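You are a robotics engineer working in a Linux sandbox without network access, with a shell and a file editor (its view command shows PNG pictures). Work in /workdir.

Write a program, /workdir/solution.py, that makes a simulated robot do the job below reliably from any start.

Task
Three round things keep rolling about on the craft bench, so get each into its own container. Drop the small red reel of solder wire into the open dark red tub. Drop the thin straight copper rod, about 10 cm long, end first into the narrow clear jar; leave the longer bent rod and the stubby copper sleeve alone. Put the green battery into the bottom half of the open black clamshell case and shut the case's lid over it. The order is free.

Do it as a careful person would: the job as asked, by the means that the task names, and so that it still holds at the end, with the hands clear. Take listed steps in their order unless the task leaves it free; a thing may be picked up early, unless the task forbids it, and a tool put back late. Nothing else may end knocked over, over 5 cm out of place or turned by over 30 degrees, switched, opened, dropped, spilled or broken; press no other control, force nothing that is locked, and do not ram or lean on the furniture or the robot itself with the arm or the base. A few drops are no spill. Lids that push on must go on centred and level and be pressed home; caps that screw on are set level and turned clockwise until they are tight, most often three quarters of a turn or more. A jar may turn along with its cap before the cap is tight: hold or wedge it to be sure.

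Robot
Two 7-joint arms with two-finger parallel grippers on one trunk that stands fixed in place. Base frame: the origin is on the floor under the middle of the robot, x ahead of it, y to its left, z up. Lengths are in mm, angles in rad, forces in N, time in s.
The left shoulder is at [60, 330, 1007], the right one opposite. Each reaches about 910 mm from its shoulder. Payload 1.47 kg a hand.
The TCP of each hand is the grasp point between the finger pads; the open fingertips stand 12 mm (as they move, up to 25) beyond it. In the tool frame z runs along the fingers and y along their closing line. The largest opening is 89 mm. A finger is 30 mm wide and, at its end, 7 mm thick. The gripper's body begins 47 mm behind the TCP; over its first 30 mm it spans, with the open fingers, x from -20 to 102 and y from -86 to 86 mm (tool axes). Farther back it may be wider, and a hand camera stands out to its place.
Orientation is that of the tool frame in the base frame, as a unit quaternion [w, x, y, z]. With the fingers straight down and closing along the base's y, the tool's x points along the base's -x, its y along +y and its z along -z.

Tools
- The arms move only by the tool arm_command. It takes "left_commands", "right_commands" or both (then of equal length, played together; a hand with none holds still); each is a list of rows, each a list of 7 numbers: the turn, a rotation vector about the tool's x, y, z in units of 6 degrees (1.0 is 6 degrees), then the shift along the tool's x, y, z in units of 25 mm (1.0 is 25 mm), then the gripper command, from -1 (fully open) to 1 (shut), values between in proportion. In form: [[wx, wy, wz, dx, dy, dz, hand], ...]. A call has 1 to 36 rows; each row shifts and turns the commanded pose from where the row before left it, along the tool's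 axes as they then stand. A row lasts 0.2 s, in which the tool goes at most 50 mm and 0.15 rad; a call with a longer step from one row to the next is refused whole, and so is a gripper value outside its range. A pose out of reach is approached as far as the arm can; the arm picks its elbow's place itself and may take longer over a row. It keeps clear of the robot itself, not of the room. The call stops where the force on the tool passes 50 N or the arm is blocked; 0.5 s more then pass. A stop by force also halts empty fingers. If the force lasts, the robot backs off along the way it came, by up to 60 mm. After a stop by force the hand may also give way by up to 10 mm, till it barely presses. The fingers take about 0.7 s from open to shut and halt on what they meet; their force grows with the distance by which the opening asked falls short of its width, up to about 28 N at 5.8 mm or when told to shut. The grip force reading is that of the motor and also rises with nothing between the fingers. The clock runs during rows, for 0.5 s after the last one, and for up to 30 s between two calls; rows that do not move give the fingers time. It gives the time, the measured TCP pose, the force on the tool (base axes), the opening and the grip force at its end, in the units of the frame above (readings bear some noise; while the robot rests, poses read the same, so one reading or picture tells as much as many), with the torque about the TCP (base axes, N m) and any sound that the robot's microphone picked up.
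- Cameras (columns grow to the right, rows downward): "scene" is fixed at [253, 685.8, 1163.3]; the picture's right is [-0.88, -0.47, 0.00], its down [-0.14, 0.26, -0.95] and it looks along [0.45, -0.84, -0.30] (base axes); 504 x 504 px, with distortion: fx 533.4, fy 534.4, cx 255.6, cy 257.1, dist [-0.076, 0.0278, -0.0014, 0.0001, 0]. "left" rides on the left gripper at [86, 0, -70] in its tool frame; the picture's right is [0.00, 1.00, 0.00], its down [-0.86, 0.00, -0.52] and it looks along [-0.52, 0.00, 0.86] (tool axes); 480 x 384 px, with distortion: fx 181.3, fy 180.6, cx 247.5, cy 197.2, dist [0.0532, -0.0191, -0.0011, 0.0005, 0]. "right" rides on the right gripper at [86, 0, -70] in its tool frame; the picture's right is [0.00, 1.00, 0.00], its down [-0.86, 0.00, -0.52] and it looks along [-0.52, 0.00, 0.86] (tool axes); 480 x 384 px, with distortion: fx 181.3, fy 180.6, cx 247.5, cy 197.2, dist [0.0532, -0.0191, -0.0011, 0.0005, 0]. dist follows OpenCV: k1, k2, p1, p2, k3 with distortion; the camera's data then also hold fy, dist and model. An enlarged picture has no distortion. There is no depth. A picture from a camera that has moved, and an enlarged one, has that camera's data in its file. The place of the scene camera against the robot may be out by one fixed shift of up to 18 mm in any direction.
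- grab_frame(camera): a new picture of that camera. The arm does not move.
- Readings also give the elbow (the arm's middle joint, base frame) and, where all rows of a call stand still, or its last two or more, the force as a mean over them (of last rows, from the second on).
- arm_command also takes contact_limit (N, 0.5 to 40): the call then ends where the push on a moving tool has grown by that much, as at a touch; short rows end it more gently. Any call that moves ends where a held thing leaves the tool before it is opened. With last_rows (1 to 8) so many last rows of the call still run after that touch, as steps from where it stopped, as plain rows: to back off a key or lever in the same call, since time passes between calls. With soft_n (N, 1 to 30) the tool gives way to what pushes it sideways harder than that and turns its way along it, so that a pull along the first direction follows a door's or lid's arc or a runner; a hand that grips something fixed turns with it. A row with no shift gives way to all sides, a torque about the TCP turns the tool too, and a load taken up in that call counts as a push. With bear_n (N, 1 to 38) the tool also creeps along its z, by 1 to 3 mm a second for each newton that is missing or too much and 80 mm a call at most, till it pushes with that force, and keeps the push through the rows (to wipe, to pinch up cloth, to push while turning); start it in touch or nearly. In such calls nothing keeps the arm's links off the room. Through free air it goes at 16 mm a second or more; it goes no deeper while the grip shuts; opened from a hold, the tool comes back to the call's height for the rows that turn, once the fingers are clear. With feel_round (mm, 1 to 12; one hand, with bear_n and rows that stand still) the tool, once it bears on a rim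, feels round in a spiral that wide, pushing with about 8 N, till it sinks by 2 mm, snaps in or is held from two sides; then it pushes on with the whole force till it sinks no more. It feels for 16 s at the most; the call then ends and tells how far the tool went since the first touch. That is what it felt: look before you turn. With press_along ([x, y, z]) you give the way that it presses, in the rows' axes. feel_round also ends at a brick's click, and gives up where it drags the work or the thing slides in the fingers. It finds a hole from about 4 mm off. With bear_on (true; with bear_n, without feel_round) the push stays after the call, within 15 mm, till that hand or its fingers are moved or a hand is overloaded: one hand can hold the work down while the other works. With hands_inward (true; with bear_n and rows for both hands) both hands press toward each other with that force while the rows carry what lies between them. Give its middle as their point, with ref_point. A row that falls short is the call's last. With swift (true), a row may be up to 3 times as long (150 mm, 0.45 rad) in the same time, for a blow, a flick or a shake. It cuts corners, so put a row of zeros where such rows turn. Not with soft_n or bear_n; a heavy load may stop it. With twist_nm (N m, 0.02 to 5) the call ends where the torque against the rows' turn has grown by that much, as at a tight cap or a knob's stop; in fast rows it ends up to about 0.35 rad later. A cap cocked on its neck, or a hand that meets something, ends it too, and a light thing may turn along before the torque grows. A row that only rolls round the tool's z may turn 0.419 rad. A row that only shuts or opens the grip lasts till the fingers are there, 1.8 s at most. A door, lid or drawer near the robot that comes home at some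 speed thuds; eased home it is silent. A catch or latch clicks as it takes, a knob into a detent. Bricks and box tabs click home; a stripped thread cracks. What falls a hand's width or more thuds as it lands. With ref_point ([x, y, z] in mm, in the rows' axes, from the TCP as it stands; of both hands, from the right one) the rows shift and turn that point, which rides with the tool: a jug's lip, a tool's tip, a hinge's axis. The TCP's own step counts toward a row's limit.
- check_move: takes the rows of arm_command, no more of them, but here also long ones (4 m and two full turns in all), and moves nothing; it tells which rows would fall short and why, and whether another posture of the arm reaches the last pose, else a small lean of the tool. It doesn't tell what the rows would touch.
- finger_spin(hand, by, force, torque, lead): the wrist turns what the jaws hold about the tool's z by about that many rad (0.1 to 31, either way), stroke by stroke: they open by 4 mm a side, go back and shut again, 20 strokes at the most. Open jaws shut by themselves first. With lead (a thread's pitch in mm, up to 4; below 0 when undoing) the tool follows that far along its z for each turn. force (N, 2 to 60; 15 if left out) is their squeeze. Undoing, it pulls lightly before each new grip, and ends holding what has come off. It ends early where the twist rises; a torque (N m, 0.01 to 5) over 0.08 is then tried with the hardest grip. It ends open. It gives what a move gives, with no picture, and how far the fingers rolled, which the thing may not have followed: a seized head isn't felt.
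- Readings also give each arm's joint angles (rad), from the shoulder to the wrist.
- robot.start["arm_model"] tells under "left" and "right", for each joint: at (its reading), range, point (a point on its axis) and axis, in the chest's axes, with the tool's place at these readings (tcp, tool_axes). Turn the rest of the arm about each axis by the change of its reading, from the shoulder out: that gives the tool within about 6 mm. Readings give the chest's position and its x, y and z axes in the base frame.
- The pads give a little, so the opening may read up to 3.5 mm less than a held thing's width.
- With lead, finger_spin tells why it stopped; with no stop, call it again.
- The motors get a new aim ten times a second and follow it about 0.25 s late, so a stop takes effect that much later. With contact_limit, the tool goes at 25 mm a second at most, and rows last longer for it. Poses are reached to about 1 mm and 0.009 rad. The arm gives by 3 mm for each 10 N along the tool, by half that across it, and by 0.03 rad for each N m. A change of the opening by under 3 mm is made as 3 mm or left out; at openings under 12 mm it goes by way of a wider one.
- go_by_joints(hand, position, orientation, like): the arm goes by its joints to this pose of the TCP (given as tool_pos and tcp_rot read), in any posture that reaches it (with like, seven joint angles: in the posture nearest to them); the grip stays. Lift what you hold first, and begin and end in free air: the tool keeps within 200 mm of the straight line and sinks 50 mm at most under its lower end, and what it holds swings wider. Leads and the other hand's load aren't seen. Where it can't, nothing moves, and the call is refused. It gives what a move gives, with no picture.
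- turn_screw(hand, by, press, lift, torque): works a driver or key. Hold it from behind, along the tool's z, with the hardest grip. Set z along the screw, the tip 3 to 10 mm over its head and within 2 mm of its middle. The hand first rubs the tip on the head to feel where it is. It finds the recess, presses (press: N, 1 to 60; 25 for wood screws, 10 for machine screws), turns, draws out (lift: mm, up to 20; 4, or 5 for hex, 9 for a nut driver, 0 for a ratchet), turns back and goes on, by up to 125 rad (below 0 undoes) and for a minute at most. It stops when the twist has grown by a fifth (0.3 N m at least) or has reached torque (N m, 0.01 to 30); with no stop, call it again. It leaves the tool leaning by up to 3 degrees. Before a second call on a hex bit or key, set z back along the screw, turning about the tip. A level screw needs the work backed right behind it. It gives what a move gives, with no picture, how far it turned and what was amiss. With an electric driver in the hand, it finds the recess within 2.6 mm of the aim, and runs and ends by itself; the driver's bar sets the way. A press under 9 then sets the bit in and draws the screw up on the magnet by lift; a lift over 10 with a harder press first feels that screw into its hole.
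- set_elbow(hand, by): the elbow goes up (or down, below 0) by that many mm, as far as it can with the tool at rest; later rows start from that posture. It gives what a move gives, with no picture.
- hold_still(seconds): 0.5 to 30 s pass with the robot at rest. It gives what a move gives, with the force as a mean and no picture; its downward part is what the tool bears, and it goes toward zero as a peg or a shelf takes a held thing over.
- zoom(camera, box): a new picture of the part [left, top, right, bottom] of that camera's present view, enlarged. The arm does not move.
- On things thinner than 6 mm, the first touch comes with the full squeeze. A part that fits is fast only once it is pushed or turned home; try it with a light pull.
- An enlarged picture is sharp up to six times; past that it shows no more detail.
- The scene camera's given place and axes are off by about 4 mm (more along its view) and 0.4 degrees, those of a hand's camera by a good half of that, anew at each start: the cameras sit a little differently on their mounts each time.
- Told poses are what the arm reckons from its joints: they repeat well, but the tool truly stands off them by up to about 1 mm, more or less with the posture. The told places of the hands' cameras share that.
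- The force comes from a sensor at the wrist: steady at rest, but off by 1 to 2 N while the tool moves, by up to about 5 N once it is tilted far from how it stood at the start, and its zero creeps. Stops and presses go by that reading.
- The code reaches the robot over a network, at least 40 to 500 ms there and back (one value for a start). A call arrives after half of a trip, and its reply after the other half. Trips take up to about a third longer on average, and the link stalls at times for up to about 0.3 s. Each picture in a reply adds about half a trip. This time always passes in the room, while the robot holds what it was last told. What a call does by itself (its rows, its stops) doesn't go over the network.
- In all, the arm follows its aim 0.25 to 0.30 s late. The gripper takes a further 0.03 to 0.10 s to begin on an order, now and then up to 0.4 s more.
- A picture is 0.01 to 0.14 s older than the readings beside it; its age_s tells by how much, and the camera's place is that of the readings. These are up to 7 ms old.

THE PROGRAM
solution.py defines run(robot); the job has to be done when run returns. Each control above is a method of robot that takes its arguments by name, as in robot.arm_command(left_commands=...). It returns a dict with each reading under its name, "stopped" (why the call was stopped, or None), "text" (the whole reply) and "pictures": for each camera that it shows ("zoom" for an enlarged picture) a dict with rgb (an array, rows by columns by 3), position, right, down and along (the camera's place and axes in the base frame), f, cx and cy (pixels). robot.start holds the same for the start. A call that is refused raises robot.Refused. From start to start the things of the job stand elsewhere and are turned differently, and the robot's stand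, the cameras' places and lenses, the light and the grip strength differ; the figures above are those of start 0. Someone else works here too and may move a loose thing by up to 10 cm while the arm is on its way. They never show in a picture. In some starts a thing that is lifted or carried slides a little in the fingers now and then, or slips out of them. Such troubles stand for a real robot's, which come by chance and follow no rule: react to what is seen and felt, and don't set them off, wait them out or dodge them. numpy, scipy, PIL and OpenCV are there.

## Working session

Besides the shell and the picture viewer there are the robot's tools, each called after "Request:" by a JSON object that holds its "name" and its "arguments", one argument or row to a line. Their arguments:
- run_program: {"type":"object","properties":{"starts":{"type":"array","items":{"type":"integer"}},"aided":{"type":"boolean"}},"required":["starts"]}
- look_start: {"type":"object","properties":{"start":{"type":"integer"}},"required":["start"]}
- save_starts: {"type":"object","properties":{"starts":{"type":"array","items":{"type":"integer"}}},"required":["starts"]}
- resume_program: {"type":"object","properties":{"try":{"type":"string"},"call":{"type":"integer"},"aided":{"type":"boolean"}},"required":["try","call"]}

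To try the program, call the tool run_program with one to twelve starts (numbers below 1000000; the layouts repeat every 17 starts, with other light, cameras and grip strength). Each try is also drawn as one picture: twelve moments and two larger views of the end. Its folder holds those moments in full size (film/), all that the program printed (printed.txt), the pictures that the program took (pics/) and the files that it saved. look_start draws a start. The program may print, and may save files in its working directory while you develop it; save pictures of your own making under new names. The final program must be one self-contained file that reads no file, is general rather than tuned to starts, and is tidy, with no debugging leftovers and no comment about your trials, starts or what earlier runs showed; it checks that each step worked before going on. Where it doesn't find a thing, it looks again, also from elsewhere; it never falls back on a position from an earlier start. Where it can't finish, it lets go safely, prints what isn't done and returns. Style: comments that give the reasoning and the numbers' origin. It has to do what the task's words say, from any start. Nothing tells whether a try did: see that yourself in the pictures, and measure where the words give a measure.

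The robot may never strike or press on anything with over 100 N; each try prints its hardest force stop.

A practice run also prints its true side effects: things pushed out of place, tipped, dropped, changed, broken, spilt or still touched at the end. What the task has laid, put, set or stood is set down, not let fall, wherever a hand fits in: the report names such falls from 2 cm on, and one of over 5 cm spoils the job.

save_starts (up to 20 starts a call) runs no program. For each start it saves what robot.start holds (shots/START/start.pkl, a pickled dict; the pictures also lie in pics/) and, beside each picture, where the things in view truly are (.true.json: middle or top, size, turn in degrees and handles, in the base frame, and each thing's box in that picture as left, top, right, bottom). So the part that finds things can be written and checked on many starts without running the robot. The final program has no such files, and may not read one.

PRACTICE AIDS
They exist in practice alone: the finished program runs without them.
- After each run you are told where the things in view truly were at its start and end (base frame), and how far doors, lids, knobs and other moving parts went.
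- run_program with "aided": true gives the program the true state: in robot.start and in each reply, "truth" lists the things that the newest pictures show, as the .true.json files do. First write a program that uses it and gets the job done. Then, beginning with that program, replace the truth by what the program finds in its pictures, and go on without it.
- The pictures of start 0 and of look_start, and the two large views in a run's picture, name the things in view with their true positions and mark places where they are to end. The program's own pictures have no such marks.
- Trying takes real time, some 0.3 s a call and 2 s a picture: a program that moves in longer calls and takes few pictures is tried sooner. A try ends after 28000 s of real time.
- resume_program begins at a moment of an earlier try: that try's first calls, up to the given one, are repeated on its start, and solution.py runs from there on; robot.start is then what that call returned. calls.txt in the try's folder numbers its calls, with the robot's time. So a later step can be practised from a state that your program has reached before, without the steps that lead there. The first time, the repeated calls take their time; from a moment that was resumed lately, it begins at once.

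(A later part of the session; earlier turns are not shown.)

```bash
cd /workdir; cat dev/p1_geometry.py
```

```text
"""Put the solder reel into the tub, the straight copper rod into the jar and the battery into
the clamshell case, and shut the case.

Everything is found in enlarged pictures of the two hand cameras and looked at again just before
the hand gets there. Grasps and release poses are chosen from a set of candidates by reach and
clearance, and confirmed with check_move. Lengths are in mm, angles in rad, all in the base frame.
"""
from dataclasses import dataclass, replace
from itertools import product

import cv2
import numpy as np
from scipy import ndimage
from scipy.spatial.transform import Rotation

DEG = np.pi / 180
UP = np.array([0.0, 0.0, 1.0])

# Sizes of the things: the models against which the pictures are matched.
REEL_RADIUS, REEL_HEIGHT = 27.0, 28.0
BATTERY_LENGTH, BATTERY_RADIUS = 50.0, 7.0
ROD_LENGTH, ROD_RADIUS = 100.0, 3.0
TUB_RADIUS, TUB_FOOT_RADIUS, TUB_HEIGHT = 66.0, 54.0, 85.0
JAR_RADIUS, JAR_MOUTH_RADIUS, JAR_HEIGHT = 25.0, 21.0, 92.0
CASE_LENGTH, CASE_WIDTH, CASE_HEIGHT, CASE_CORNER = 184.0, 108.0, 33.0, 42.0
LID_DEPTH, LID_OPEN = 34.0, 95 * DEG
FLOOR = 4.0  # thickness of the containers' bottoms

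# From robot.start["arm_model"]: the wrist joint lies 247 mm behind the TCP and 76 mm off the
# tool's axis, and can be at most 649 mm from the shoulder.
WRIST_BACK, WRIST_OFF, ARM_LENGTH = 247.0, 76.0, 649.0
FULL_OPENING = 89.0


# ---------------------------------------------------------------------------------------------
# Geometry. A pose is [x, y, z, lean_x, lean_y, heading]: the tool leans from straight down
# toward the level vector (lean_x, lean_y) by that vector's length, and heading is the bearing of
# its camera side. Heading is not wrapped, so blending two poses never winds the wrist the wrong
# way round.
# ---------------------------------------------------------------------------------------------

def level(bearing):
    return np.stack([np.cos(bearing), np.sin(bearing), np.zeros_like(bearing)], axis=-1)


def bearing_of(vector):
    return float(np.arctan2(vector[1], vector[0]))


def wrap(angle, period=2 * np.pi):
    return (angle + period / 2) % period - period / 2


def unit(vector):
    return vector / max(np.linalg.norm(vector), 1e-9)


def swing(lean_x, lean_y):
    return Rotation.from_rotvec([lean_y, -lean_x, 0.0]).as_matrix()


def axes_of(pose):
    """The tool's x, y and z axes as the columns of a matrix."""
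    c, s = np.cos(pose[5]), np.sin(pose[5])
    return swing(pose[3], pose[4]) @ np.array([[c, s, 0.0], [s, -c, 0.0], [0.0, 0.0, -1.0]])


def pose_from(position, axes, near_heading):
    z = axes[:, 2]
    lean = np.arccos(np.clip(-z[2], -1, 1)) * unit(z[:2])
    heading = bearing_of(swing(*lean).T @ axes[:, 0])
    return np.array([*position, *lean, near_heading + wrap(heading - near_heading)])


def leaning(heading, lean, roll=0.0):
    """A pose at the origin that leans toward its heading, and is then rolled about that."""
    axes = axes_of([0, 0, 0, *(lean * level(heading)[:2]), heading])
    return pose_from(np.zeros(3), Rotation.from_rotvec(level(heading) * roll).as_matrix() @ axes, heading)


def placed(pose, tool_point, place):
    """The pose, shifted so that a point of the tool frame comes to a place."""
    return shifted(pose, place - to_base(pose, tool_point))


def shifted(pose, shift):
    return pose + np.array([*shift, 0.0, 0.0, 0.0])


def to_base(pose, tool_points):
    return pose[:3] + np.asarray(tool_points) @ axes_of(pose).T


def to_tool(pose, points):
    return (np.asarray(points) - pose[:3]) @ axes_of(pose)


def between(start, goal, step, turn):
    """Poses from start (left out) to goal, at most `step` mm and `turn` rad apart."""
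    change = goal - start
    angle = np.linalg.norm(change[3:5]) + abs(change[5])
    count = int(max(1, np.ceil(np.linalg.norm(change[:3]) / step), np.ceil(angle / turn)))
    return [start + change * k / count for k in range(1, count + 1)]


def fingertip(opening):
    """How far the fingertips stand beyond the TCP: the fingers swing on 55 mm links, which
    gives the stated 12 mm when open and 25 mm when nearly shut."""
    return np.sqrt(55.0 ** 2 - (opening / 2 - 9) ** 2) - 30


def lowest_fingertip(pose, opening):
    """Height of the fingers' lowest corner; a finger is 30 mm wide and ends 7 mm thick."""
    corners = [(x, y * (opening / 2 + 7), fingertip(opening)) for x in (-15, 15) for y in (-1, 1)]
    return to_base(pose, corners)[:, 2].min()


def hand_balls(opening):
    """The hand as balls [x, y, z, radius] in the tool frame, traced from side views of it."""
    tip = fingertip(opening)
    balls = [(-45, 0, -100, 22), (92, 0, -82, 22), (58, 0, -110, 12),  # back box, camera, bracket
             (0, 0, -185, 45), (0, 0, -245, 60)]  # wrist
    for y in (-26, 0, 26):  # body
        balls += [(5, y, -70, 26), (3, y, -100, 30), (0, 0.6 * y, -135, 36)]
    for side in (-1, 1):
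        balls += [(x, side * (opening / 2 + 4), tip - 5, 5) for x in (-10, 0, 10)]
        balls += [(x, side * (opening / 2 + 7), tip - back, 8) for x in (-8, 8) for back in (17, 31)]
        joint = np.array([0, side * (opening / 2 + 11), tip - 46, 12])
        knuckle = np.array([0, side * (44 + 0.4 * opening), -44 - 0.3 * opening, 9])
        balls += [joint, (joint + knuckle) / 2, knuckle]
    return np.array(balls, float)


def box_distance(offsets, half_sizes, rounding=0.0):
    excess = np.abs(offsets) - (np.array(half_sizes) - rounding)
    outside = np.linalg.norm(np.maximum(excess, 0), axis=-1)
    return outside + np.minimum(excess.max(axis=-1), 0) - rounding


def case_outline(inset):
    """Evenly spaced points (along, to the front, 0) that far inside of the case's outline, which
    is a rectangle with round corners."""
    outward = level(np.linspace(0, 2 * np.pi, 2000))
    straight = np.array([CASE_LENGTH / 2, CASE_WIDTH / 2, 0]) - CASE_CORNER
    points = np.sign(outward) * straight + (CASE_CORNER - inset) * outward
    run = np.append(0, np.linalg.norm(np.diff(points, axis=0), axis=1).cumsum())
    return np.column_stack([np.interp(np.linspace(0, run[-1], 36), run, column) for column in points.T])


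@dataclass
class Thing:
    """A thing on the bench. `foot` is the point of the bench under its middle. `bearing` is that
    of a lying cylinder's axis, or of the case's long side with the hinge to its right."""
    name: str
    foot: np.ndarray
    bearing: float = 0.0
    lying: bool = False
    lid: float = LID_OPEN

    @property
    def size(self):
        """Radius and length of the cylinder that holds a round thing."""
        return {"reel": (REEL_RADIUS, REEL_HEIGHT), "battery": (BATTERY_RADIUS, BATTERY_LENGTH),
                "rod": (ROD_RADIUS, ROD_LENGTH), "tub": (TUB_RADIUS, TUB_HEIGHT),
                "jar": (JAR_RADIUS, JAR_HEIGHT)}[self.name]

    @property
    def axis(self):
        return level(self.bearing) if self.lying else UP

    @property
    def middle(self):
        if self.name == "case":
            return self.foot + UP * CASE_HEIGHT
        radius, length = self.size
        return self.foot + UP * (radius if self.lying else length / 2)

    def lid_frame(self, angle):
        """The middle of the case's hinge, and as rows the directions along the hinge, across the
        lid and out of the lid's back."""
        front = level(self.bearing + np.pi / 2)
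        hinge = self.foot - front * CASE_WIDTH / 2 + UP * CASE_HEIGHT
        c, s = np.cos(angle), np.sin(angle)
        return hinge, np.array([level(self.bearing), c * front + s * UP, c * UP - s * front])

    def hulls(self):
        """Clouds of points whose hulls are what the tub or the case hides from a camera."""
        if self.name == "tub":
            circle = level(np.linspace(0, 2 * np.pi, 36))
            return [self.foot + np.vstack([TUB_FOOT_RADIUS * circle, TUB_RADIUS * circle + UP * TUB_HEIGHT])]
        rim = case_outline(0) + [0, CASE_WIDTH / 2, 0]
        (hinge, shut), (_, lid) = self.lid_frame(0.0), self.lid_frame(self.lid)
        return [hinge + np.vstack([rim, rim - UP * CASE_HEIGHT]) @ shut,
                hinge + np.vstack([rim, rim + UP * LID_DEPTH]) @ lid]

    def lid_distance(self, points):
        hinge, axes = self.lid_frame(self.lid)
        offsets = (points - hinge) @ axes.T - [0, CASE_WIDTH / 2, LID_DEPTH / 2]
        return box_distance(offsets, (CASE_LENGTH / 2, CASE_WIDTH / 2 + 4, LID_DEPTH / 2), 6)

    def distance(self, points, hollow=False):
        """Distance of points from the thing; with `hollow` the inside of a container is free."""
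        offsets = points - self.foot
        if self.name == "case":
            flat = offsets @ np.array([level(self.bearing), level(self.bearing + np.pi / 2)]).T
            across = box_distance(flat, (CASE_LENGTH / 2, CASE_WIDTH / 2), CASE_CORNER)
            along = offsets[..., 2] - CASE_HEIGHT
        else:
            radius, length = self.size
            offsets = points - self.middle
            along = offsets @ self.axis
            across = np.linalg.norm(offsets - along[..., None] * self.axis, axis=-1) - radius
            along = np.abs(along) - length / 2
        if hollow:
            across = np.abs(across + 4) - 4  # a wall of 8 mm, which allows for its taper
        body = box_distance(np.stack([across + 1e3, along + 1e3], axis=-1), (1e3, 1e3))
        return np.minimum(body, self.lid_distance(points)) if self.name == "case" else body


@dataclass
class Load:
    """A held thing: its middle and its axis in the tool frame. The rod's axis points to its free
    end."""
    name: str
    middle: np.ndarray
    axis: np.ndarray
    width: float  # of the jaws that hold it
    origin: np.ndarray  # the pose in which it was gripped

    @property
    def free_end(self):
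        return self.middle + self.axis * ROD_LENGTH / 2

    def balls(self):
        if self.name == "reel":
            return np.array([[*self.middle, REEL_RADIUS]])
        radius, length = Thing(self.name, UP).size
        return np.array([[*(self.middle + self.axis * s), radius]
                         for s in np.linspace(radius - length / 2, length / 2 - radius, 7)])


# ---------------------------------------------------------------------------------------------
# The arms
# ---------------------------------------------------------------------------------------------

class Setback(Exception):
    """A step did not work out; the job that it belongs to starts over."""


class Hand:
    def __init__(self, robot, name):
        self.robot, self.name = robot, name
        self.side = 1 if name == "left" else -1
        self.shoulder = np.add(robot.start["chest position"],
                               robot.start["arm_model"][name]["point"][0])
        self.opening = FULL_OPENING  # as last asked for
        self.load = None
        self.read(robot.start, [np.zeros(6)])
        picture = robot.start["pictures"][name]
        self.eye = to_tool(self.pose, picture["position"])
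        self.camera_axes = np.array([picture["right"], picture["down"], picture["along"]]) @ axes_of(self.pose)
        self.focal, self.centre = picture["f"], np.array([picture["cx"], picture["cy"]])
        self.picture_size = np.array(picture["rgb"].shape[1::-1])

    def read(self, reply, asked):
        """Take over the readings. The nearest of the poses asked for tells how far the heading
        is wound."""
        w, x, y, z = reply[self.name + "_tcp_rot"]
        axes = Rotation.from_quat([x, y, z, w]).as_matrix()
        position = reply[self.name + "_tool_pos"]
        nearest = min(asked, key=lambda pose: np.linalg.norm(pose[:3] - position)
                      + 100 * np.linalg.norm(axes_of(pose) - axes))
        self.pose = pose_from(position, axes, nearest[5])
        self.width = reply[self.name + "_gripper_width"]

    def bearing_to(self, place):
        return bearing_of(place[:3] - self.shoulder)

    def spare_reach(self, pose):
        z = axes_of(pose)[:, 2]
        span = pose[:3] - WRIST_BACK * z - self.shoulder
        along = span @ z
        return ARM_LENGTH - np.hypot(along, np.linalg.norm(span - along * z) - WRIST_OFF)

    def balls(self):
        """The hand and what it holds."""
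        if self.load:
            return np.vstack([hand_balls(self.load.width), self.load.balls()])
        return hand_balls(self.opening)

    def box_round(self, point, radius):
        """The part of the camera's picture that shows a ball round the point."""
        local = self.camera_axes @ (to_tool(self.pose, point) - self.eye)
        depth = max(local[2], 30.0)
        height = self.picture_size[1]
        zoom = np.clip(height * depth ** 2 / (2 * self.focal * radius * np.linalg.norm(local)), 1, 6)
        half = self.picture_size / zoom / 2
        middle = np.clip(self.centre + self.focal * local[:2] / depth, half, self.picture_size - half)
        return [*(middle - half), *(middle + half)]

    def rows(self, poses):
        """One row of arm_command for each pose, from where the hand stands."""
        rows, last = [], self.pose
        for pose in poses:
            turn = Rotation.from_matrix(axes_of(last).T @ axes_of(pose)).as_rotvec() / (6 * DEG)
            shift = to_tool(last, pose[:3]) / 25
            rows.append([*map(float, turn), *map(float, shift), 1 - 2 * self.opening / FULL_OPENING])
            last = pose
        return rows

    def command(self, poses, **options):
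        reply = self.robot.arm_command(**{self.name + "_commands": self.rows(poses)}, **options)
        self.read(reply, poses)
        return reply["stopped"]

    def can_follow(self, path):
        poses = [pose for start, goal in zip([self.pose] + path, path)
                 for pose in between(start, goal, 150, 0.8)]
        if len(poses) > 36:  # check_move takes no more rows than that
            poses = [poses[k] for k in np.linspace(0, len(poses) - 1, 36).round().astype(int)]
        try:
            reply = self.robot.check_move(**{self.name + "_commands": self.rows(poses)})
        except self.robot.Refused:
            return False
        return "fall short" not in reply["text"]

    def follow(self, path, speed=200.0, **options):
        """Go through the poses at about `speed` mm/s; returns why it was stopped, if it was."""
        while path:
            rows = [(pose, leg) for leg, (start, goal) in enumerate(zip([self.pose] + path, path))
                    for pose in between(start, goal, speed * 0.2, 0.13)]  # a row lasts 0.2 s
            stopped = self.command([pose for pose, _ in rows[:36]], **options)
            if stopped or len(rows) <= 36:
                return stopped
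            if np.linalg.norm(self.pose[:3] - rows[35][0][:3]) > 15:
                return "the arm lags behind"
            path = path[rows[36][1]:]
        return None

    def move(self, path, speed=200.0):
        """A move through free air, which has to arrive with its load."""
        stopped = self.follow(path, speed)
        self.check_load()
        if stopped:
            raise Setback(f"the {self.name} hand was stopped: {stopped}")
        if np.linalg.norm(self.pose[:3] - path[-1][:3]) > 6:
            raise Setback(f"the {self.name} hand fell short")

    def feel(self, goal, speed=22.0, force=3.0):
        """Creep to the goal, but no farther than a touch; tells whether there was one. The force
        reading wanders by up to 2 N in motion, hence 3 N."""
        touched = self.follow([goal], speed, contact_limit=force) is not None
        self.check_load()
        return touched

    def set_jaws(self, opening):
        self.opening = opening
        self.command([self.pose] * 3)

    def release(self, slack):
        width, self.load = self.load.width, None
        self.set_jaws(width + slack)

    def check_load(self):
        """Jaws that were told to shut close up once their load is gone."""
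        if self.load and self.width < 0.6 * self.load.width:
            name, self.load = self.load.name, None
            raise Setback(f"the {name} slipped out of the fingers")

    def go_by_joints(self, pose):
        """Go to a pose high in free air, and there into the plain elbow-up posture with the wrist
        in the middle of its ranges."""
        x, y, z, w = map(float, Rotation.from_matrix(axes_of(pose)).as_quat())
        outward = -self.side * self.bearing_to(pose)
        reply = self.robot.go_by_joints(hand=self.name, position=[*map(float, pose[:3])],
                                        orientation=[w, x, y, z],
                                        like=[outward, -0.3, 0.0, 2.3, 0.0, 0.6, outward])
        self.read(reply, [pose])
```

```bash
cd /workdir; cat dev/p2_sight.py
```

```text
# ---------------------------------------------------------------------------------------------
# Seeing. A thing is found by moving a model of it about until its outline lies on edges and its
# body on its colour, in all the given pictures at once.
# ---------------------------------------------------------------------------------------------

def ramp(value, low, high):
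    return np.clip((value - low) / (high - low), 0, 1)


def colour_match(name, rgb):
    """From 0 to 1, how well each pixel has the thing's colour. Ratios keep this independent of
    the light; the constants in them keep the grain of dark pixels from counting as colour."""
    r, g, b = np.moveaxis(rgb, -1, 0)
    redness = (r - g) / (r + g + 40)  # mat 0.04, bench 0.08, copper 0.19, reel 0.45
    not_orange = ramp(b / (g + 10), 0.3, 0.45)  # orange 0.2, copper and reel 0.6
    if name == "reel":
        return ramp(redness, 0.25, 0.38) * ramp(r, 60, 90) * not_orange
    if name == "rod":
        return ramp(redness, 0.07, 0.16) * ramp(redness, 0.4, 0.3) * ramp(r, 45, 75) * not_orange
    if name == "battery":
        return ramp((g - np.maximum(r, b)) / (r + g + 40), 0.01, 0.07)
    if name == "tub":
        return ramp(redness, 0.08, 0.2) * ramp(r, 130, 90)
    if name == "case":
        return ramp(redness, 0.12, 0.07) * ramp(r, 90, 65)
    return np.ones_like(r)  # glass has the colour of whatever is behind it


def edge_directions(rgb, scale):
    """For each pixel (cos, sin) of twice the direction of its edge, near 0 where there is none.
    Taken in the logarithm and divided by the contrast round about, black on dark brown and glass
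    on grey stand out like any other edge."""
    blur = max(0.9, 0.4 * scale)
    across, down = np.gradient(cv2.GaussianBlur(np.log(rgb + 12), None, blur), axis=(1, 0))
    xx, yy, xy = ((a * b).sum(axis=-1) for a, b in ((across, across), (down, down), (across, down)))
    contrast = (xx + yy + cv2.GaussianBlur(xx + yy, None, 2.5 * blur)) / 2
    grain = (0.013 / blur) ** 2
    return np.dstack([yy - xx, -2 * xy]) / (contrast + grain)[..., None]


def sample(image, pixels):
    """The image at a table of pixels; 0 outside of it."""
    return cv2.remap(image, pixels, None, cv2.INTER_LINEAR)


class View:
    """An enlarged, and therefore undistorted, picture of what lies round `target`."""

    def __init__(self, picture, target, hands):
        self.rgb = picture["rgb"].astype(np.float32)
        self.eye = np.float32(picture["position"])
        right, down, along = np.float32([picture["right"], picture["down"], picture["along"]])
        focal = float(picture["f"])
        self.lens = np.float32([focal * right + picture["cx"] * along,
                                focal * down + picture["cy"] * along, along]).T
        self.scale = focal / max(float((target - self.eye) @ along), 60.0)  # pixels per mm
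        self.edges = edge_directions(self.rgb, self.scale)
        self.clear = np.ones(self.rgb.shape[:2], np.float32)  # 0 where a hand is in the way
        for hand in hands:
            balls = hand_balls(hand.width)
            for middle, radius in zip(to_base(hand.pose, balls[:, :3]), balls[:, 3]):
                depth = (middle - self.eye) @ along
                if depth > 1.5 * radius:
                    cv2.circle(self.clear, self.pixels(middle).astype(int),
                               int(focal * radius / depth), 0, -1)

    def pixels(self, points):
        local = (np.float32(points) - self.eye) @ self.lens
        return local[..., :2] / np.maximum(local[..., 2:], 10)

    def layers(self, name, blur, covers):
        """Colour match, edge directions and visibility, blurred by `blur` mm. A cover is a cloud
        of points round something that hides what is behind it."""
        clear = self.clear.copy()
        for cover in covers:
            cv2.fillConvexPoly(clear, cv2.convexHull(self.pixels(cover).astype(np.int32)), 0)
        colour = cv2.GaussianBlur(colour_match(name, self.rgb), None, 0.6 * blur * self.scale,
                                  borderType=cv2.BORDER_CONSTANT)
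        edges = cv2.GaussianBlur(self.edges, None, blur * self.scale)
        return np.dstack([colour, edges, np.ones_like(clear)]) * clear[..., None]


def bench_height(left_views, right_views, highest):
    """The height at which the two hands' pictures, laid flat, agree best."""
    def detail(view):
        grey = np.log(view.rgb.mean(axis=-1) + 12)
        band = cv2.GaussianBlur(grey, None, 2.0) - cv2.GaussianBlur(grey, None, 6.0)
        return np.tanh(band / 0.03) * view.clear

    sides = [[(view, detail(view)) for view in views] for views in (left_views, right_views)]
    patch = grid(np.arange(-50, 450, 2.5), np.arange(-250, 250, 2.5), [0.0]).reshape(200, 200, 3)
    patch[..., :2] += (left_views[0].eye + right_views[0].eye)[:2] / 2
    heights, agreement = np.arange(highest - 400, highest, 2.0), []
    for height in heights:
        left, right = (sum(sample(image, view.pixels(patch + UP * height)) for view, image in side)
                       for side in sides)
        agreement.append((left * right).mean())
    return float(heights[np.argmax(ndimage.gaussian_filter1d(agreement, 1))])


def ring(along, radius, start=-180, end=180, count=24):
    """Points (along the axis, across it, toward the eye) of a circle; 0 degrees is nearest."""
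    angles = np.linspace(start, end, count) * DEG
    return np.column_stack([np.full(count, along), radius * np.sin(angles), radius * np.cos(angles)])


@dataclass
class Model:
    """What to expect round a thing's middle: curves that lie on edges, points inside that have
    its colour, and groups of points outside that have not. The case's coordinates are (along, to
    the front, up), those of a round thing (along its axis, across it, toward the eye)."""
    name: str
    curves: list
    inside: np.ndarray
    outside: list
    edge_share: float  # of the score; more for things that differ little from their ground

    def score(self, views, layers, middles, axes):
        """From 0 (nothing there) to about 1, for each of the given places and directions."""
        parts = [*self.curves, self.inside, *self.outside]
        probes, stops = np.float32(np.vstack(parts)), np.cumsum([len(part) for part in parts])
        middles, axes, count = np.float32(middles), np.float32(axes), len(self.curves)
        evidence, seen = 0.0, 0.0
        for view, layer in zip(views, layers):
            across = np.cross(np.float32(UP) if self.name == "case" else view.eye - middles, axes)
            across /= np.linalg.norm(across, axis=-1, keepdims=True) + 1e-6
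            frames = np.stack([axes, across, np.cross(axes, across)], axis=1)
            pixels = view.pixels(middles[:, None] + probes @ frames)
            found, cosine, sine, clear = np.moveaxis(sample(layer, pixels), -1, 0)
            for curve in map(slice, [0, *stops], stops[:count]):
                run, rise = np.moveaxis(np.gradient(pixels[:, curve], axis=1), -1, 0)
                found[:, curve] = ((cosine[:, curve] * (run ** 2 - rise ** 2) + sine[:, curve] * 2 * run * rise)
                                   / (run ** 2 + rise ** 2 + 1e-6))
            evidence, seen = evidence + found, seen + clear
        evidence /= np.maximum(seen, 1)
        # A point that no picture shows may have the colour or not.
        evidence[:, stops[count - 1]:] += 0.35 * np.maximum(1 - seen[:, stops[count - 1]:], 0)
        means = [part.mean(axis=1) for part in np.split(evidence, stops[:-1], axis=1)]
        edges, (inside, *outside) = means[:count], means[count:]
        outline = (np.mean(edges, axis=0) + np.min(edges, axis=0)) / 2  # no curve may be missing
        alone = 1 - np.max([0 * inside, *outside], axis=0)
        return inside * (self.edge_share * outline + (1 - self.edge_share) * alone)


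def bar_model(name, radius, length, ends=(-1, 1)):
    half = length / 2
    sides, beside = ([np.linspace((-half, y, 0), (half, y, 0), 12) for y in (-width, width)]
                     for width in (radius, radius + 5))
    beyond = [np.linspace((end * (half + 4), 0, 0), (end * (half + 10), 0, 0), 4) for end in ends]
    return Model(name, sides, np.linspace((1 - half, 0, 0), (half - 1, 0, 0), 24), beside + beyond, 0.3)


def model_of(thing):
    name = thing.name
    if name == "case":
        rim, floor = case_outline(2), case_outline(20)[::3]
        hinge, axes = Thing(name, -UP * CASE_HEIGHT).lid_frame(thing.lid)
        lid, lining = (hinge + (part + [0, CASE_WIDTH / 2, 0]) @ axes for part in (rim, floor))
        return Model(name, [rim, lid], np.vstack([floor, lining]), [], 0.75)
    radius, length = thing.size
    top = length / 2
    if name == "rod":
        # Its length is what tells it from the longer bent rod and from the stubby sleeve.
        return bar_model(name, radius, length)
    if name == "battery":
        # Only the green part: that shifts the middle by 5 mm, well within a finger's width.
        return bar_model(name, radius, length - 10)
    if name == "reel":
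        # One flange faces the eye; of the other only the nearest edge shows beside the wire.
        flanges = np.vstack([ring(top, radius - 4), ring(top, radius - 12, count=12),
                             ring(1 - top, radius - 1, -50, 50, 10)])
        round_about = [ring(top + 2, radius + 6, start, start + 60, 6) for start in (90, 150, 210)]
        return Model(name, [ring(top, radius)], flanges, round_about + [ring(-top - 2, radius + 6, -60, 60, 8)], 0.3)
    if name == "tub":
        curves = [ring(top, radius, count=36), ring(-top, TUB_FOOT_RADIUS, -60, 60, 12)]
        return Model(name, curves, ring(top, radius - 9), [ring(top, radius + 9, 90, 270)], 0.5)
    # The jar's curves run in the middle of its 3 mm glass: round the mouth, and on either side
    # down the neck and the wall, which is straight for two thirds of the height, and round the foot.
    heights = np.linspace(0.45, -0.45, 14) * length
    radii = np.interp(heights / length, [0.2, 0.38], [radius, JAR_MOUTH_RADIUS]) - 1.5
    side = np.vstack([np.column_stack([heights, radii, 0 * radii]), ring(-top, radius - 1, 80, 0, 7)])
    return Model(name, [ring(top, JAR_MOUTH_RADIUS - 1.5), side, side * [1, -1, 1]], np.zeros((1, 3)), [], 1.0)


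def steps_within(limit, step):
    return step * np.arange(-(limit // step), limit // step + 1)


def grid(*ranges):
    return np.stack(np.meshgrid(*ranges, indexing="ij"), axis=-1).reshape(-1, len(ranges))


def best_fits(model, views, covers, placing, guesses, steps):
    """(score, parameters) of the best few fits, best first. `placing` turns rows of parameters
    into middles and axes. The guesses, `steps` apart, are tried on blurred pictures, and the best
    of them are then refined on sharper ones."""
    def scores(layers, trials):
        return np.concatenate([model.score(views, layers, *placing(trials[k:k + 1000]))
                               for k in range(0, len(trials), 1000)])

    blurred, sharp = ([view.layers(model.name, blur, covers) for view in views]
                      for blur in (0.6 * steps[0], 1.2))
    ranked = guesses[np.argsort(-scores(blurred, guesses))]
    fits = []
    while len(ranked) and len(fits) < 6:
        best = ranked[0]
        ranked = ranked[(np.abs(ranked - best) > 2.5 * np.array(steps)).any(axis=1)]
        for layers, share in ((blurred, 0.4), (sharp, 0.25), (sharp, 0.08)):
            trials = best + grid(*[np.unique(np.arange(-2, 3) * step * share) for step in steps])
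            results = scores(layers, trials)
            best = trials[np.argmax(results)]
        fits.append((float(results.max()), best))
    return sorted(fits, key=lambda fit: -fit[0])


def locate(thing, views, reach, turn=np.pi, covers=()):
    """(score, thing) for the likeliest places of a thing on the bench, within `reach` mm and
    `turn` rad of how it is given, best first."""
    upright = thing.name != "case" and not thing.lying

    def placing(rows):
        axes = np.tile(UP, (len(rows), 1)) if upright else level(rows[:, 2])
        return np.column_stack([rows[:, :2], np.full(len(rows), thing.middle[2])]), axes

    # The steps are about as fine as the thing's narrowest feature.
    step, twist = {"rod": (3.0, 5 * DEG), "case": (9.0, 9 * DEG)}.get(thing.name, (4.0, 12 * DEG))
    offsets = steps_within(reach, step)
    places = thing.middle + grid(offsets, offsets, [0.0])
    # Away from the given place, only those well in view and near its colour are worth trying.
    spread = 2.0 if thing.name in ("rod", "battery") else 25.0
    pixels = [view.pixels(places).reshape(len(offsets), -1, 2) for view in views]
    colour = np.max([sample(view.layers(thing.name, spread, covers), table)[..., 0].ravel()
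                     for view, table in zip(views, pixels)], axis=0)
    places = places[(colour > max(colour.max() * (0.9 if thing.name == "jar" else 0.3), 0.02))
                    | (np.linalg.norm(places - thing.middle, axis=1) < 15)]
    if thing.name in ("rod", "battery"):
        turn = min(turn, np.pi / 2)  # both ends look alike
    bearings = thing.bearing + steps_within(0 if upright else turn, twist)
    guesses = np.column_stack([places[:, :2].repeat(len(bearings), axis=0), np.tile(bearings, len(places))])
    fits = best_fits(model_of(thing), views, covers, placing, guesses, (step, step, 0 if upright else twist))
    return [(score, replace(thing, foot=np.array([x, y, thing.foot[2]]), bearing=bearing))
            for score, (x, y, bearing) in fits]


def locate_held_rod(load, pose, views):
    """(score, load) of the rod in a hand at this pose. It stays in the plane between the pads and
    crosses them, but may have slid and turned there."""
    def in_tool(rows):
        along, across, angle = rows.T
        axes = np.column_stack([np.cos(angle), 0 * angle, np.sin(angle)])
        pads = np.array([-5, 0, fingertip(load.width) - 8])
        return pads + along[:, None] * axes + across[:, None] * np.cross(axes, [0, 1, 0]), axes

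    def placing(rows):
        middles, axes = in_tool(rows)
        return to_base(pose, middles), axes @ axes_of(pose).T

    steps = (3.0, 3.0, 3 * DEG)
    guesses = grid(np.arange(0, 64, steps[0]), steps_within(15, steps[1]), np.arange(-30 * DEG, 80 * DEG, steps[2]))
    model = bar_model("rod", ROD_RADIUS, ROD_LENGTH, ends=(1,))  # the fingers hide the other end
    score, best = best_fits(model, views, (), placing, guesses, steps)[0]
    (middle,), (axis,) = in_tool(best[None])
    return score, replace(load, middle=middle, axis=axis)


def rod_in_jar_score(jar, views):
    """How well a rod that stands on the jar's floor, leaning any way, fits the pictures."""
    def placing(rows):
        axes = np.column_stack([rows[:, 2:], np.sqrt(1 - (rows[:, 2:] ** 2).sum(axis=1))])
        return jar.foot + np.column_stack([rows[:, :2], FLOOR + axes[:, 2] * ROD_LENGTH / 2]), axes

    steps = (3.0, 3.0, 0.08, 0.08)
    guesses = grid(*map(steps_within, (18, 18, 0.41, 0.41), steps))
    return best_fits(bar_model("rod", ROD_RADIUS, ROD_LENGTH), views, (), placing, guesses, steps)[0][0]
```

```bash
cd /workdir; cat dev/p3_work.py
```

```text
# ---------------------------------------------------------------------------------------------
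# Planning
# ---------------------------------------------------------------------------------------------

CONTAINER = {"reel": "tub", "battery": "case", "rod": "jar"}
HOVER = 70.0  # the last look before a grasp is taken from this far above it
CLUTTER = 40.0  # the tools that lie about on the bench are all lower than this
ROD_GRIP = 13.0  # the pads bite this far from the rod's end, so that most of it hangs free
LID_PUSH_RADIUS = 78.0  # from the hinge: on the flat of the lid's back, with good leverage


@dataclass
class Style:
    """A way to take a thing, wherever it lies."""
    turn: float  # of the hand's heading from the thing's bearing
    lean: float  # toward the heading
    roll: float  # sideways
    slack: float  # how much wider than the thing the jaws are opened


class Planner:
    """Knows where the things are, and works out grasps, release poses and routes among them."""

    def __init__(self):
        self.bench = None  # height of the bench top
        self.things = {}

    def gaps(self, centres, radii, skip=(), hollow=None):
        """The least gap between each set of balls and the things."""
        gaps = np.full(centres.shape[:-1], 200.0)
        for name, thing in self.things.items():
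            if name not in skip:
                gaps = np.minimum(gaps, thing.distance(centres, name == hollow) - radii)
        return gaps.min(axis=-1)

    def route(self, start, goal, balls, skip=(), margin=18.0):
        """Straight from start to goal as seen from above, and only as high as needed to clear
        everything: what slips out of a low hand does not fall far."""
        poses = np.array([start] + between(start, goal, 30, 0.26))
        centres = np.array([to_base(pose, balls[:, :3]) for pose in poses])
        raised = centres[:, None] + np.arange(0.0, 260.0, 8.0)[:, None, None] * UP
        free = self.gaps(raised, balls[:, 3], skip) >= margin
        free &= (raised[..., 2] - balls[:, 3]).min(axis=-1) >= self.bench + CLUTTER
        lifts = 8.0 * np.logical_or.accumulate(~free[:, ::-1], axis=1).sum(axis=1)
        # The neighbours of a raised pose are raised too, so that the legs between them are clear.
        needed = ndimage.maximum_filter1d((poses[:, 2] + lifts) * (lifts > 0), 3)
        poses[:, 2] = np.maximum(poses[:, 2], needed)
        return list(poses) + [goal]

    def cost(self, hand, pose, balls, skip=(), hollow=None):
        """How unwelcome a working pose is for lack of reach or room; infinite if it won't do."""
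        spare = min(hand.spare_reach(pose), hand.spare_reach(shifted(pose, UP * HOVER)))
        if spare < 4 or abs(pose[5] - hand.bearing_to(pose)) > 190 * DEG:
            return np.inf
        centres = to_base(pose, balls[:, :3])
        body_height = (centres[:, 2] - balls[:, 3])[balls[:, 2] < -40].min() - self.bench
        gap = min(self.gaps(centres, balls[:, 3], skip, hollow), body_height - 10)
        if gap < 1:
            return np.inf
        return 0.5 * max(0, 30 - spare) + 0.15 * max(0, 16 - gap) ** 2

    @staticmethod
    def grasp(thing, style):
        """The pose with the open fingers' lowest corner on the bench, and the load it yields."""
        radius, length = thing.size
        width = length if thing.name == "reel" and thing.lying else 2 * radius
        heading = thing.bearing + style.turn
        pose = leaning(heading, style.lean, style.roll)
        axes = axes_of(pose)
        # A leaning finger reaches lowest with one corner, and a thin thing is pinched there.
        corner = {"rod": 12, "battery": 7, "reel": 0}[thing.name] * np.clip(style.lean / (20 * DEG), -1, 1)
        bite = np.array([-corner, 0, fingertip(width) - min(thing.middle[2] - thing.foot[2], 14)])
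        # The rod's free end lies on the camera's side, away from the body of a leaning hand.
        axis = level(heading) if thing.name == "rod" else thing.axis
        pose[:3] = thing.middle - axes @ bite - axis * (length / 2 - ROD_GRIP) * (thing.name == "rod")
        pose[2] += thing.foot[2] - lowest_fingertip(pose, width + style.slack)
        # The fingertips advance as they close, so the hand rises by as much before it shuts. The
        # reel is taken 5 mm higher still, so that it reaches deeper into the tub.
        advance = thing.foot[2] - lowest_fingertip(pose, width)
        origin = shifted(pose, UP * (advance + {"rod": 0.3, "battery": 1.0, "reel": 5.0}[thing.name]))
        return pose, Load(thing.name, to_tool(origin, thing.middle), axis @ axes, width, origin)

    @staticmethod
    def styles(hand, thing):
        """(cost, style): little lean gives the fuller bite, and the camera should face outward,
        where it sees the work and the wrist is far from its stops. Jaws that leave 12 mm a side
        allow for three times the camera's error; half of that has to do where room is short."""
        outward = hand.bearing_to(thing.foot) - thing.bearing
        if thing.lying:
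            first = np.pi / 2 if thing.name == "reel" else 0.0
            turns = [outward + wrap(first + half - outward) for half in (0, np.pi)]
        else:
            turns = outward + np.arange(-90, 91, 30) * DEG
        leans = (-20, -10, 0, 10, 17, 24, 31, 38, 45)
        rolls = (-20, -10, 0, 10, 20) if thing.name == "battery" else (0,)
        for turn, lean, roll, slack in product(turns, leans, rolls, (24, 13)):
            cost = 0.4 * abs(lean) + 0.5 * abs(roll) + 0.1 * abs(turn - outward) / DEG + 2 * (24 - slack)
            yield cost, Style(turn, lean * DEG, roll * DEG, slack)

    def releases(self, hand, load):
        """(cost, pose) of the ways to bring the load down into its container, best first."""
        ways = {"reel": self.reel_releases, "battery": self.battery_releases, "rod": self.rod_releases}
        options = ways[load.name](hand, load, self.things[CONTAINER[load.name]])
        return cheapest(option for option in options if option[0] < np.inf)

    def reel_releases(self, hand, load, tub):
        # The finger links meet the rim when the TCP is about 37 mm below it.
        level_lean = np.arctan2(load.axis[0], -load.axis[2]) if abs(load.axis[2]) > 0.7 else 0.0
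        for turn, lean in product((-60, -30, 0, 30, 60), (0, 10, 17, 24, 31)):
            pose = placed(leaning(hand.bearing_to(tub.foot) + turn * DEG, lean * DEG), [0, 0, -20], tub.foot)
            pose[2] = tub.foot[2] + TUB_HEIGHT - 37
            cost = self.cost(hand, pose, hand_balls(load.width), skip=("tub", "reel"))
            yield cost + 0.1 * abs(turn) + 0.2 * lean + 0.5 * abs(lean - level_lean / DEG), pose

    def battery_releases(self, hand, load, case):
        # The battery goes down level, with the hand clear of the walls and of the open lid.
        balls = np.vstack([hand_balls(load.width + 12), load.balls()])
        lean = wrap(np.arctan2(load.axis[2], load.axis[0]), np.pi)
        along, front = level(case.bearing), level(case.bearing + np.pi / 2)
        for turn, roll, ahead, aside in product(range(-60, 61, 20), (-12, 0, 12), (-35, 0, 35), (0, 12)):
            place = case.foot + ahead * along + aside * front + UP * (FLOOR + BATTERY_RADIUS)
            pose = placed(leaning(hand.bearing_to(case.foot) + turn * DEG, lean, roll * DEG), load.middle, place)
            cost = self.cost(hand, pose, balls, skip=("battery",), hollow="case")
            yield cost + 0.05 * abs(turn) + 0.3 * abs(roll) + 0.05 * abs(ahead), pose

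    def rod_releases(self, hand, load, jar):
        # The rod hangs straight down when the tool leans by the angle between rod and fingers,
        # with the camera underneath. The fingers end just above the jar's rim. The jar also has
        # room for a slant of 16 degrees about the middle of the 70 mm that go in.
        lean = np.arctan2(load.axis[0], load.axis[2])
        for turn, roll, slant, short in product(range(-60, 61, 15), (-np.pi, np.pi), (-16, -8, 0, 8, 16), (0, 15)):
            pose = leaning(hand.bearing_to(jar.foot) + turn * DEG, lean - slant * DEG)
            pose[5] += roll
            pose = placed(pose, load.free_end - 35 * load.axis, jar.foot)
            pose[2] += jar.foot[2] + JAR_HEIGHT + 2 + short - lowest_fingertip(pose, load.width)
            cost = self.cost(hand, pose, hand_balls(load.width + 16), skip=("jar", "rod"))
            winding = abs(pose[5] - hand.bearing_to(pose)) / DEG
            yield cost + 0.1 * abs(turn) + abs(slant) + short + 0.3 * max(0, winding - 165), pose

    def transfers(self, hands, thing):
        """(cost, hand, style, release pose) for taking a thing to its container, best first."""
        options = []
        for hand in hands:
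            releases = {}  # by lean, which decides how the thing sits in the hand
            for cost, style in self.styles(hand, thing):
                pose, load = self.grasp(thing, style)
                cost += self.cost(hand, pose, hand_balls(load.width + style.slack), skip=(thing.name,))
                if cost < np.inf:
                    if style.lean not in releases:
                        releases[style.lean] = self.releases(hand, load)[:2]
                    options += [(cost + extra, hand, style, pose) for extra, pose in releases[style.lean]]
        return cheapest(options)

    def lid_pushes(self, hands):
        """(cost, hand, poses): the shut fingers' tip comes up to the open lid from behind and
        goes round the hinge with it, to 8 mm above where its back lies when shut."""
        case = self.things["case"]
        stages = [(LID_OPEN, 35)] + [(angle, 8) for angle in np.linspace(LID_OPEN, 0, 11)]
        options = []
        for hand, turn, lean, ahead in product(hands, range(-60, 61, 20), (10, 20, 30, 40), (-35, 0, 35)):
            heading = hand.bearing_to(case.foot) + turn * DEG
            arc = []
            for angle, gap in stages:
                hinge, axes = case.lid_frame(angle)
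                place = hinge + np.array([ahead, LID_PUSH_RADIUS, LID_DEPTH + gap]) @ axes
                arc.append(placed(leaning(heading, lean * DEG), [-15, 0, fingertip(0)], place))
            cost = (self.cost(hand, arc[0], hand_balls(0))
                    + max(self.cost(hand, pose, hand_balls(0), skip=("case",)) for pose in (arc[5], arc[-1])))
            crosswise = abs(wrap(heading - case.bearing, np.pi)) / DEG
            if cost < np.inf:
                options.append((cost + 0.2 * lean + 0.2 * crosswise + 0.1 * abs(ahead), hand, arc))
        return cheapest(options)


def cheapest(options):
    return sorted(options, key=lambda option: option[0])
```

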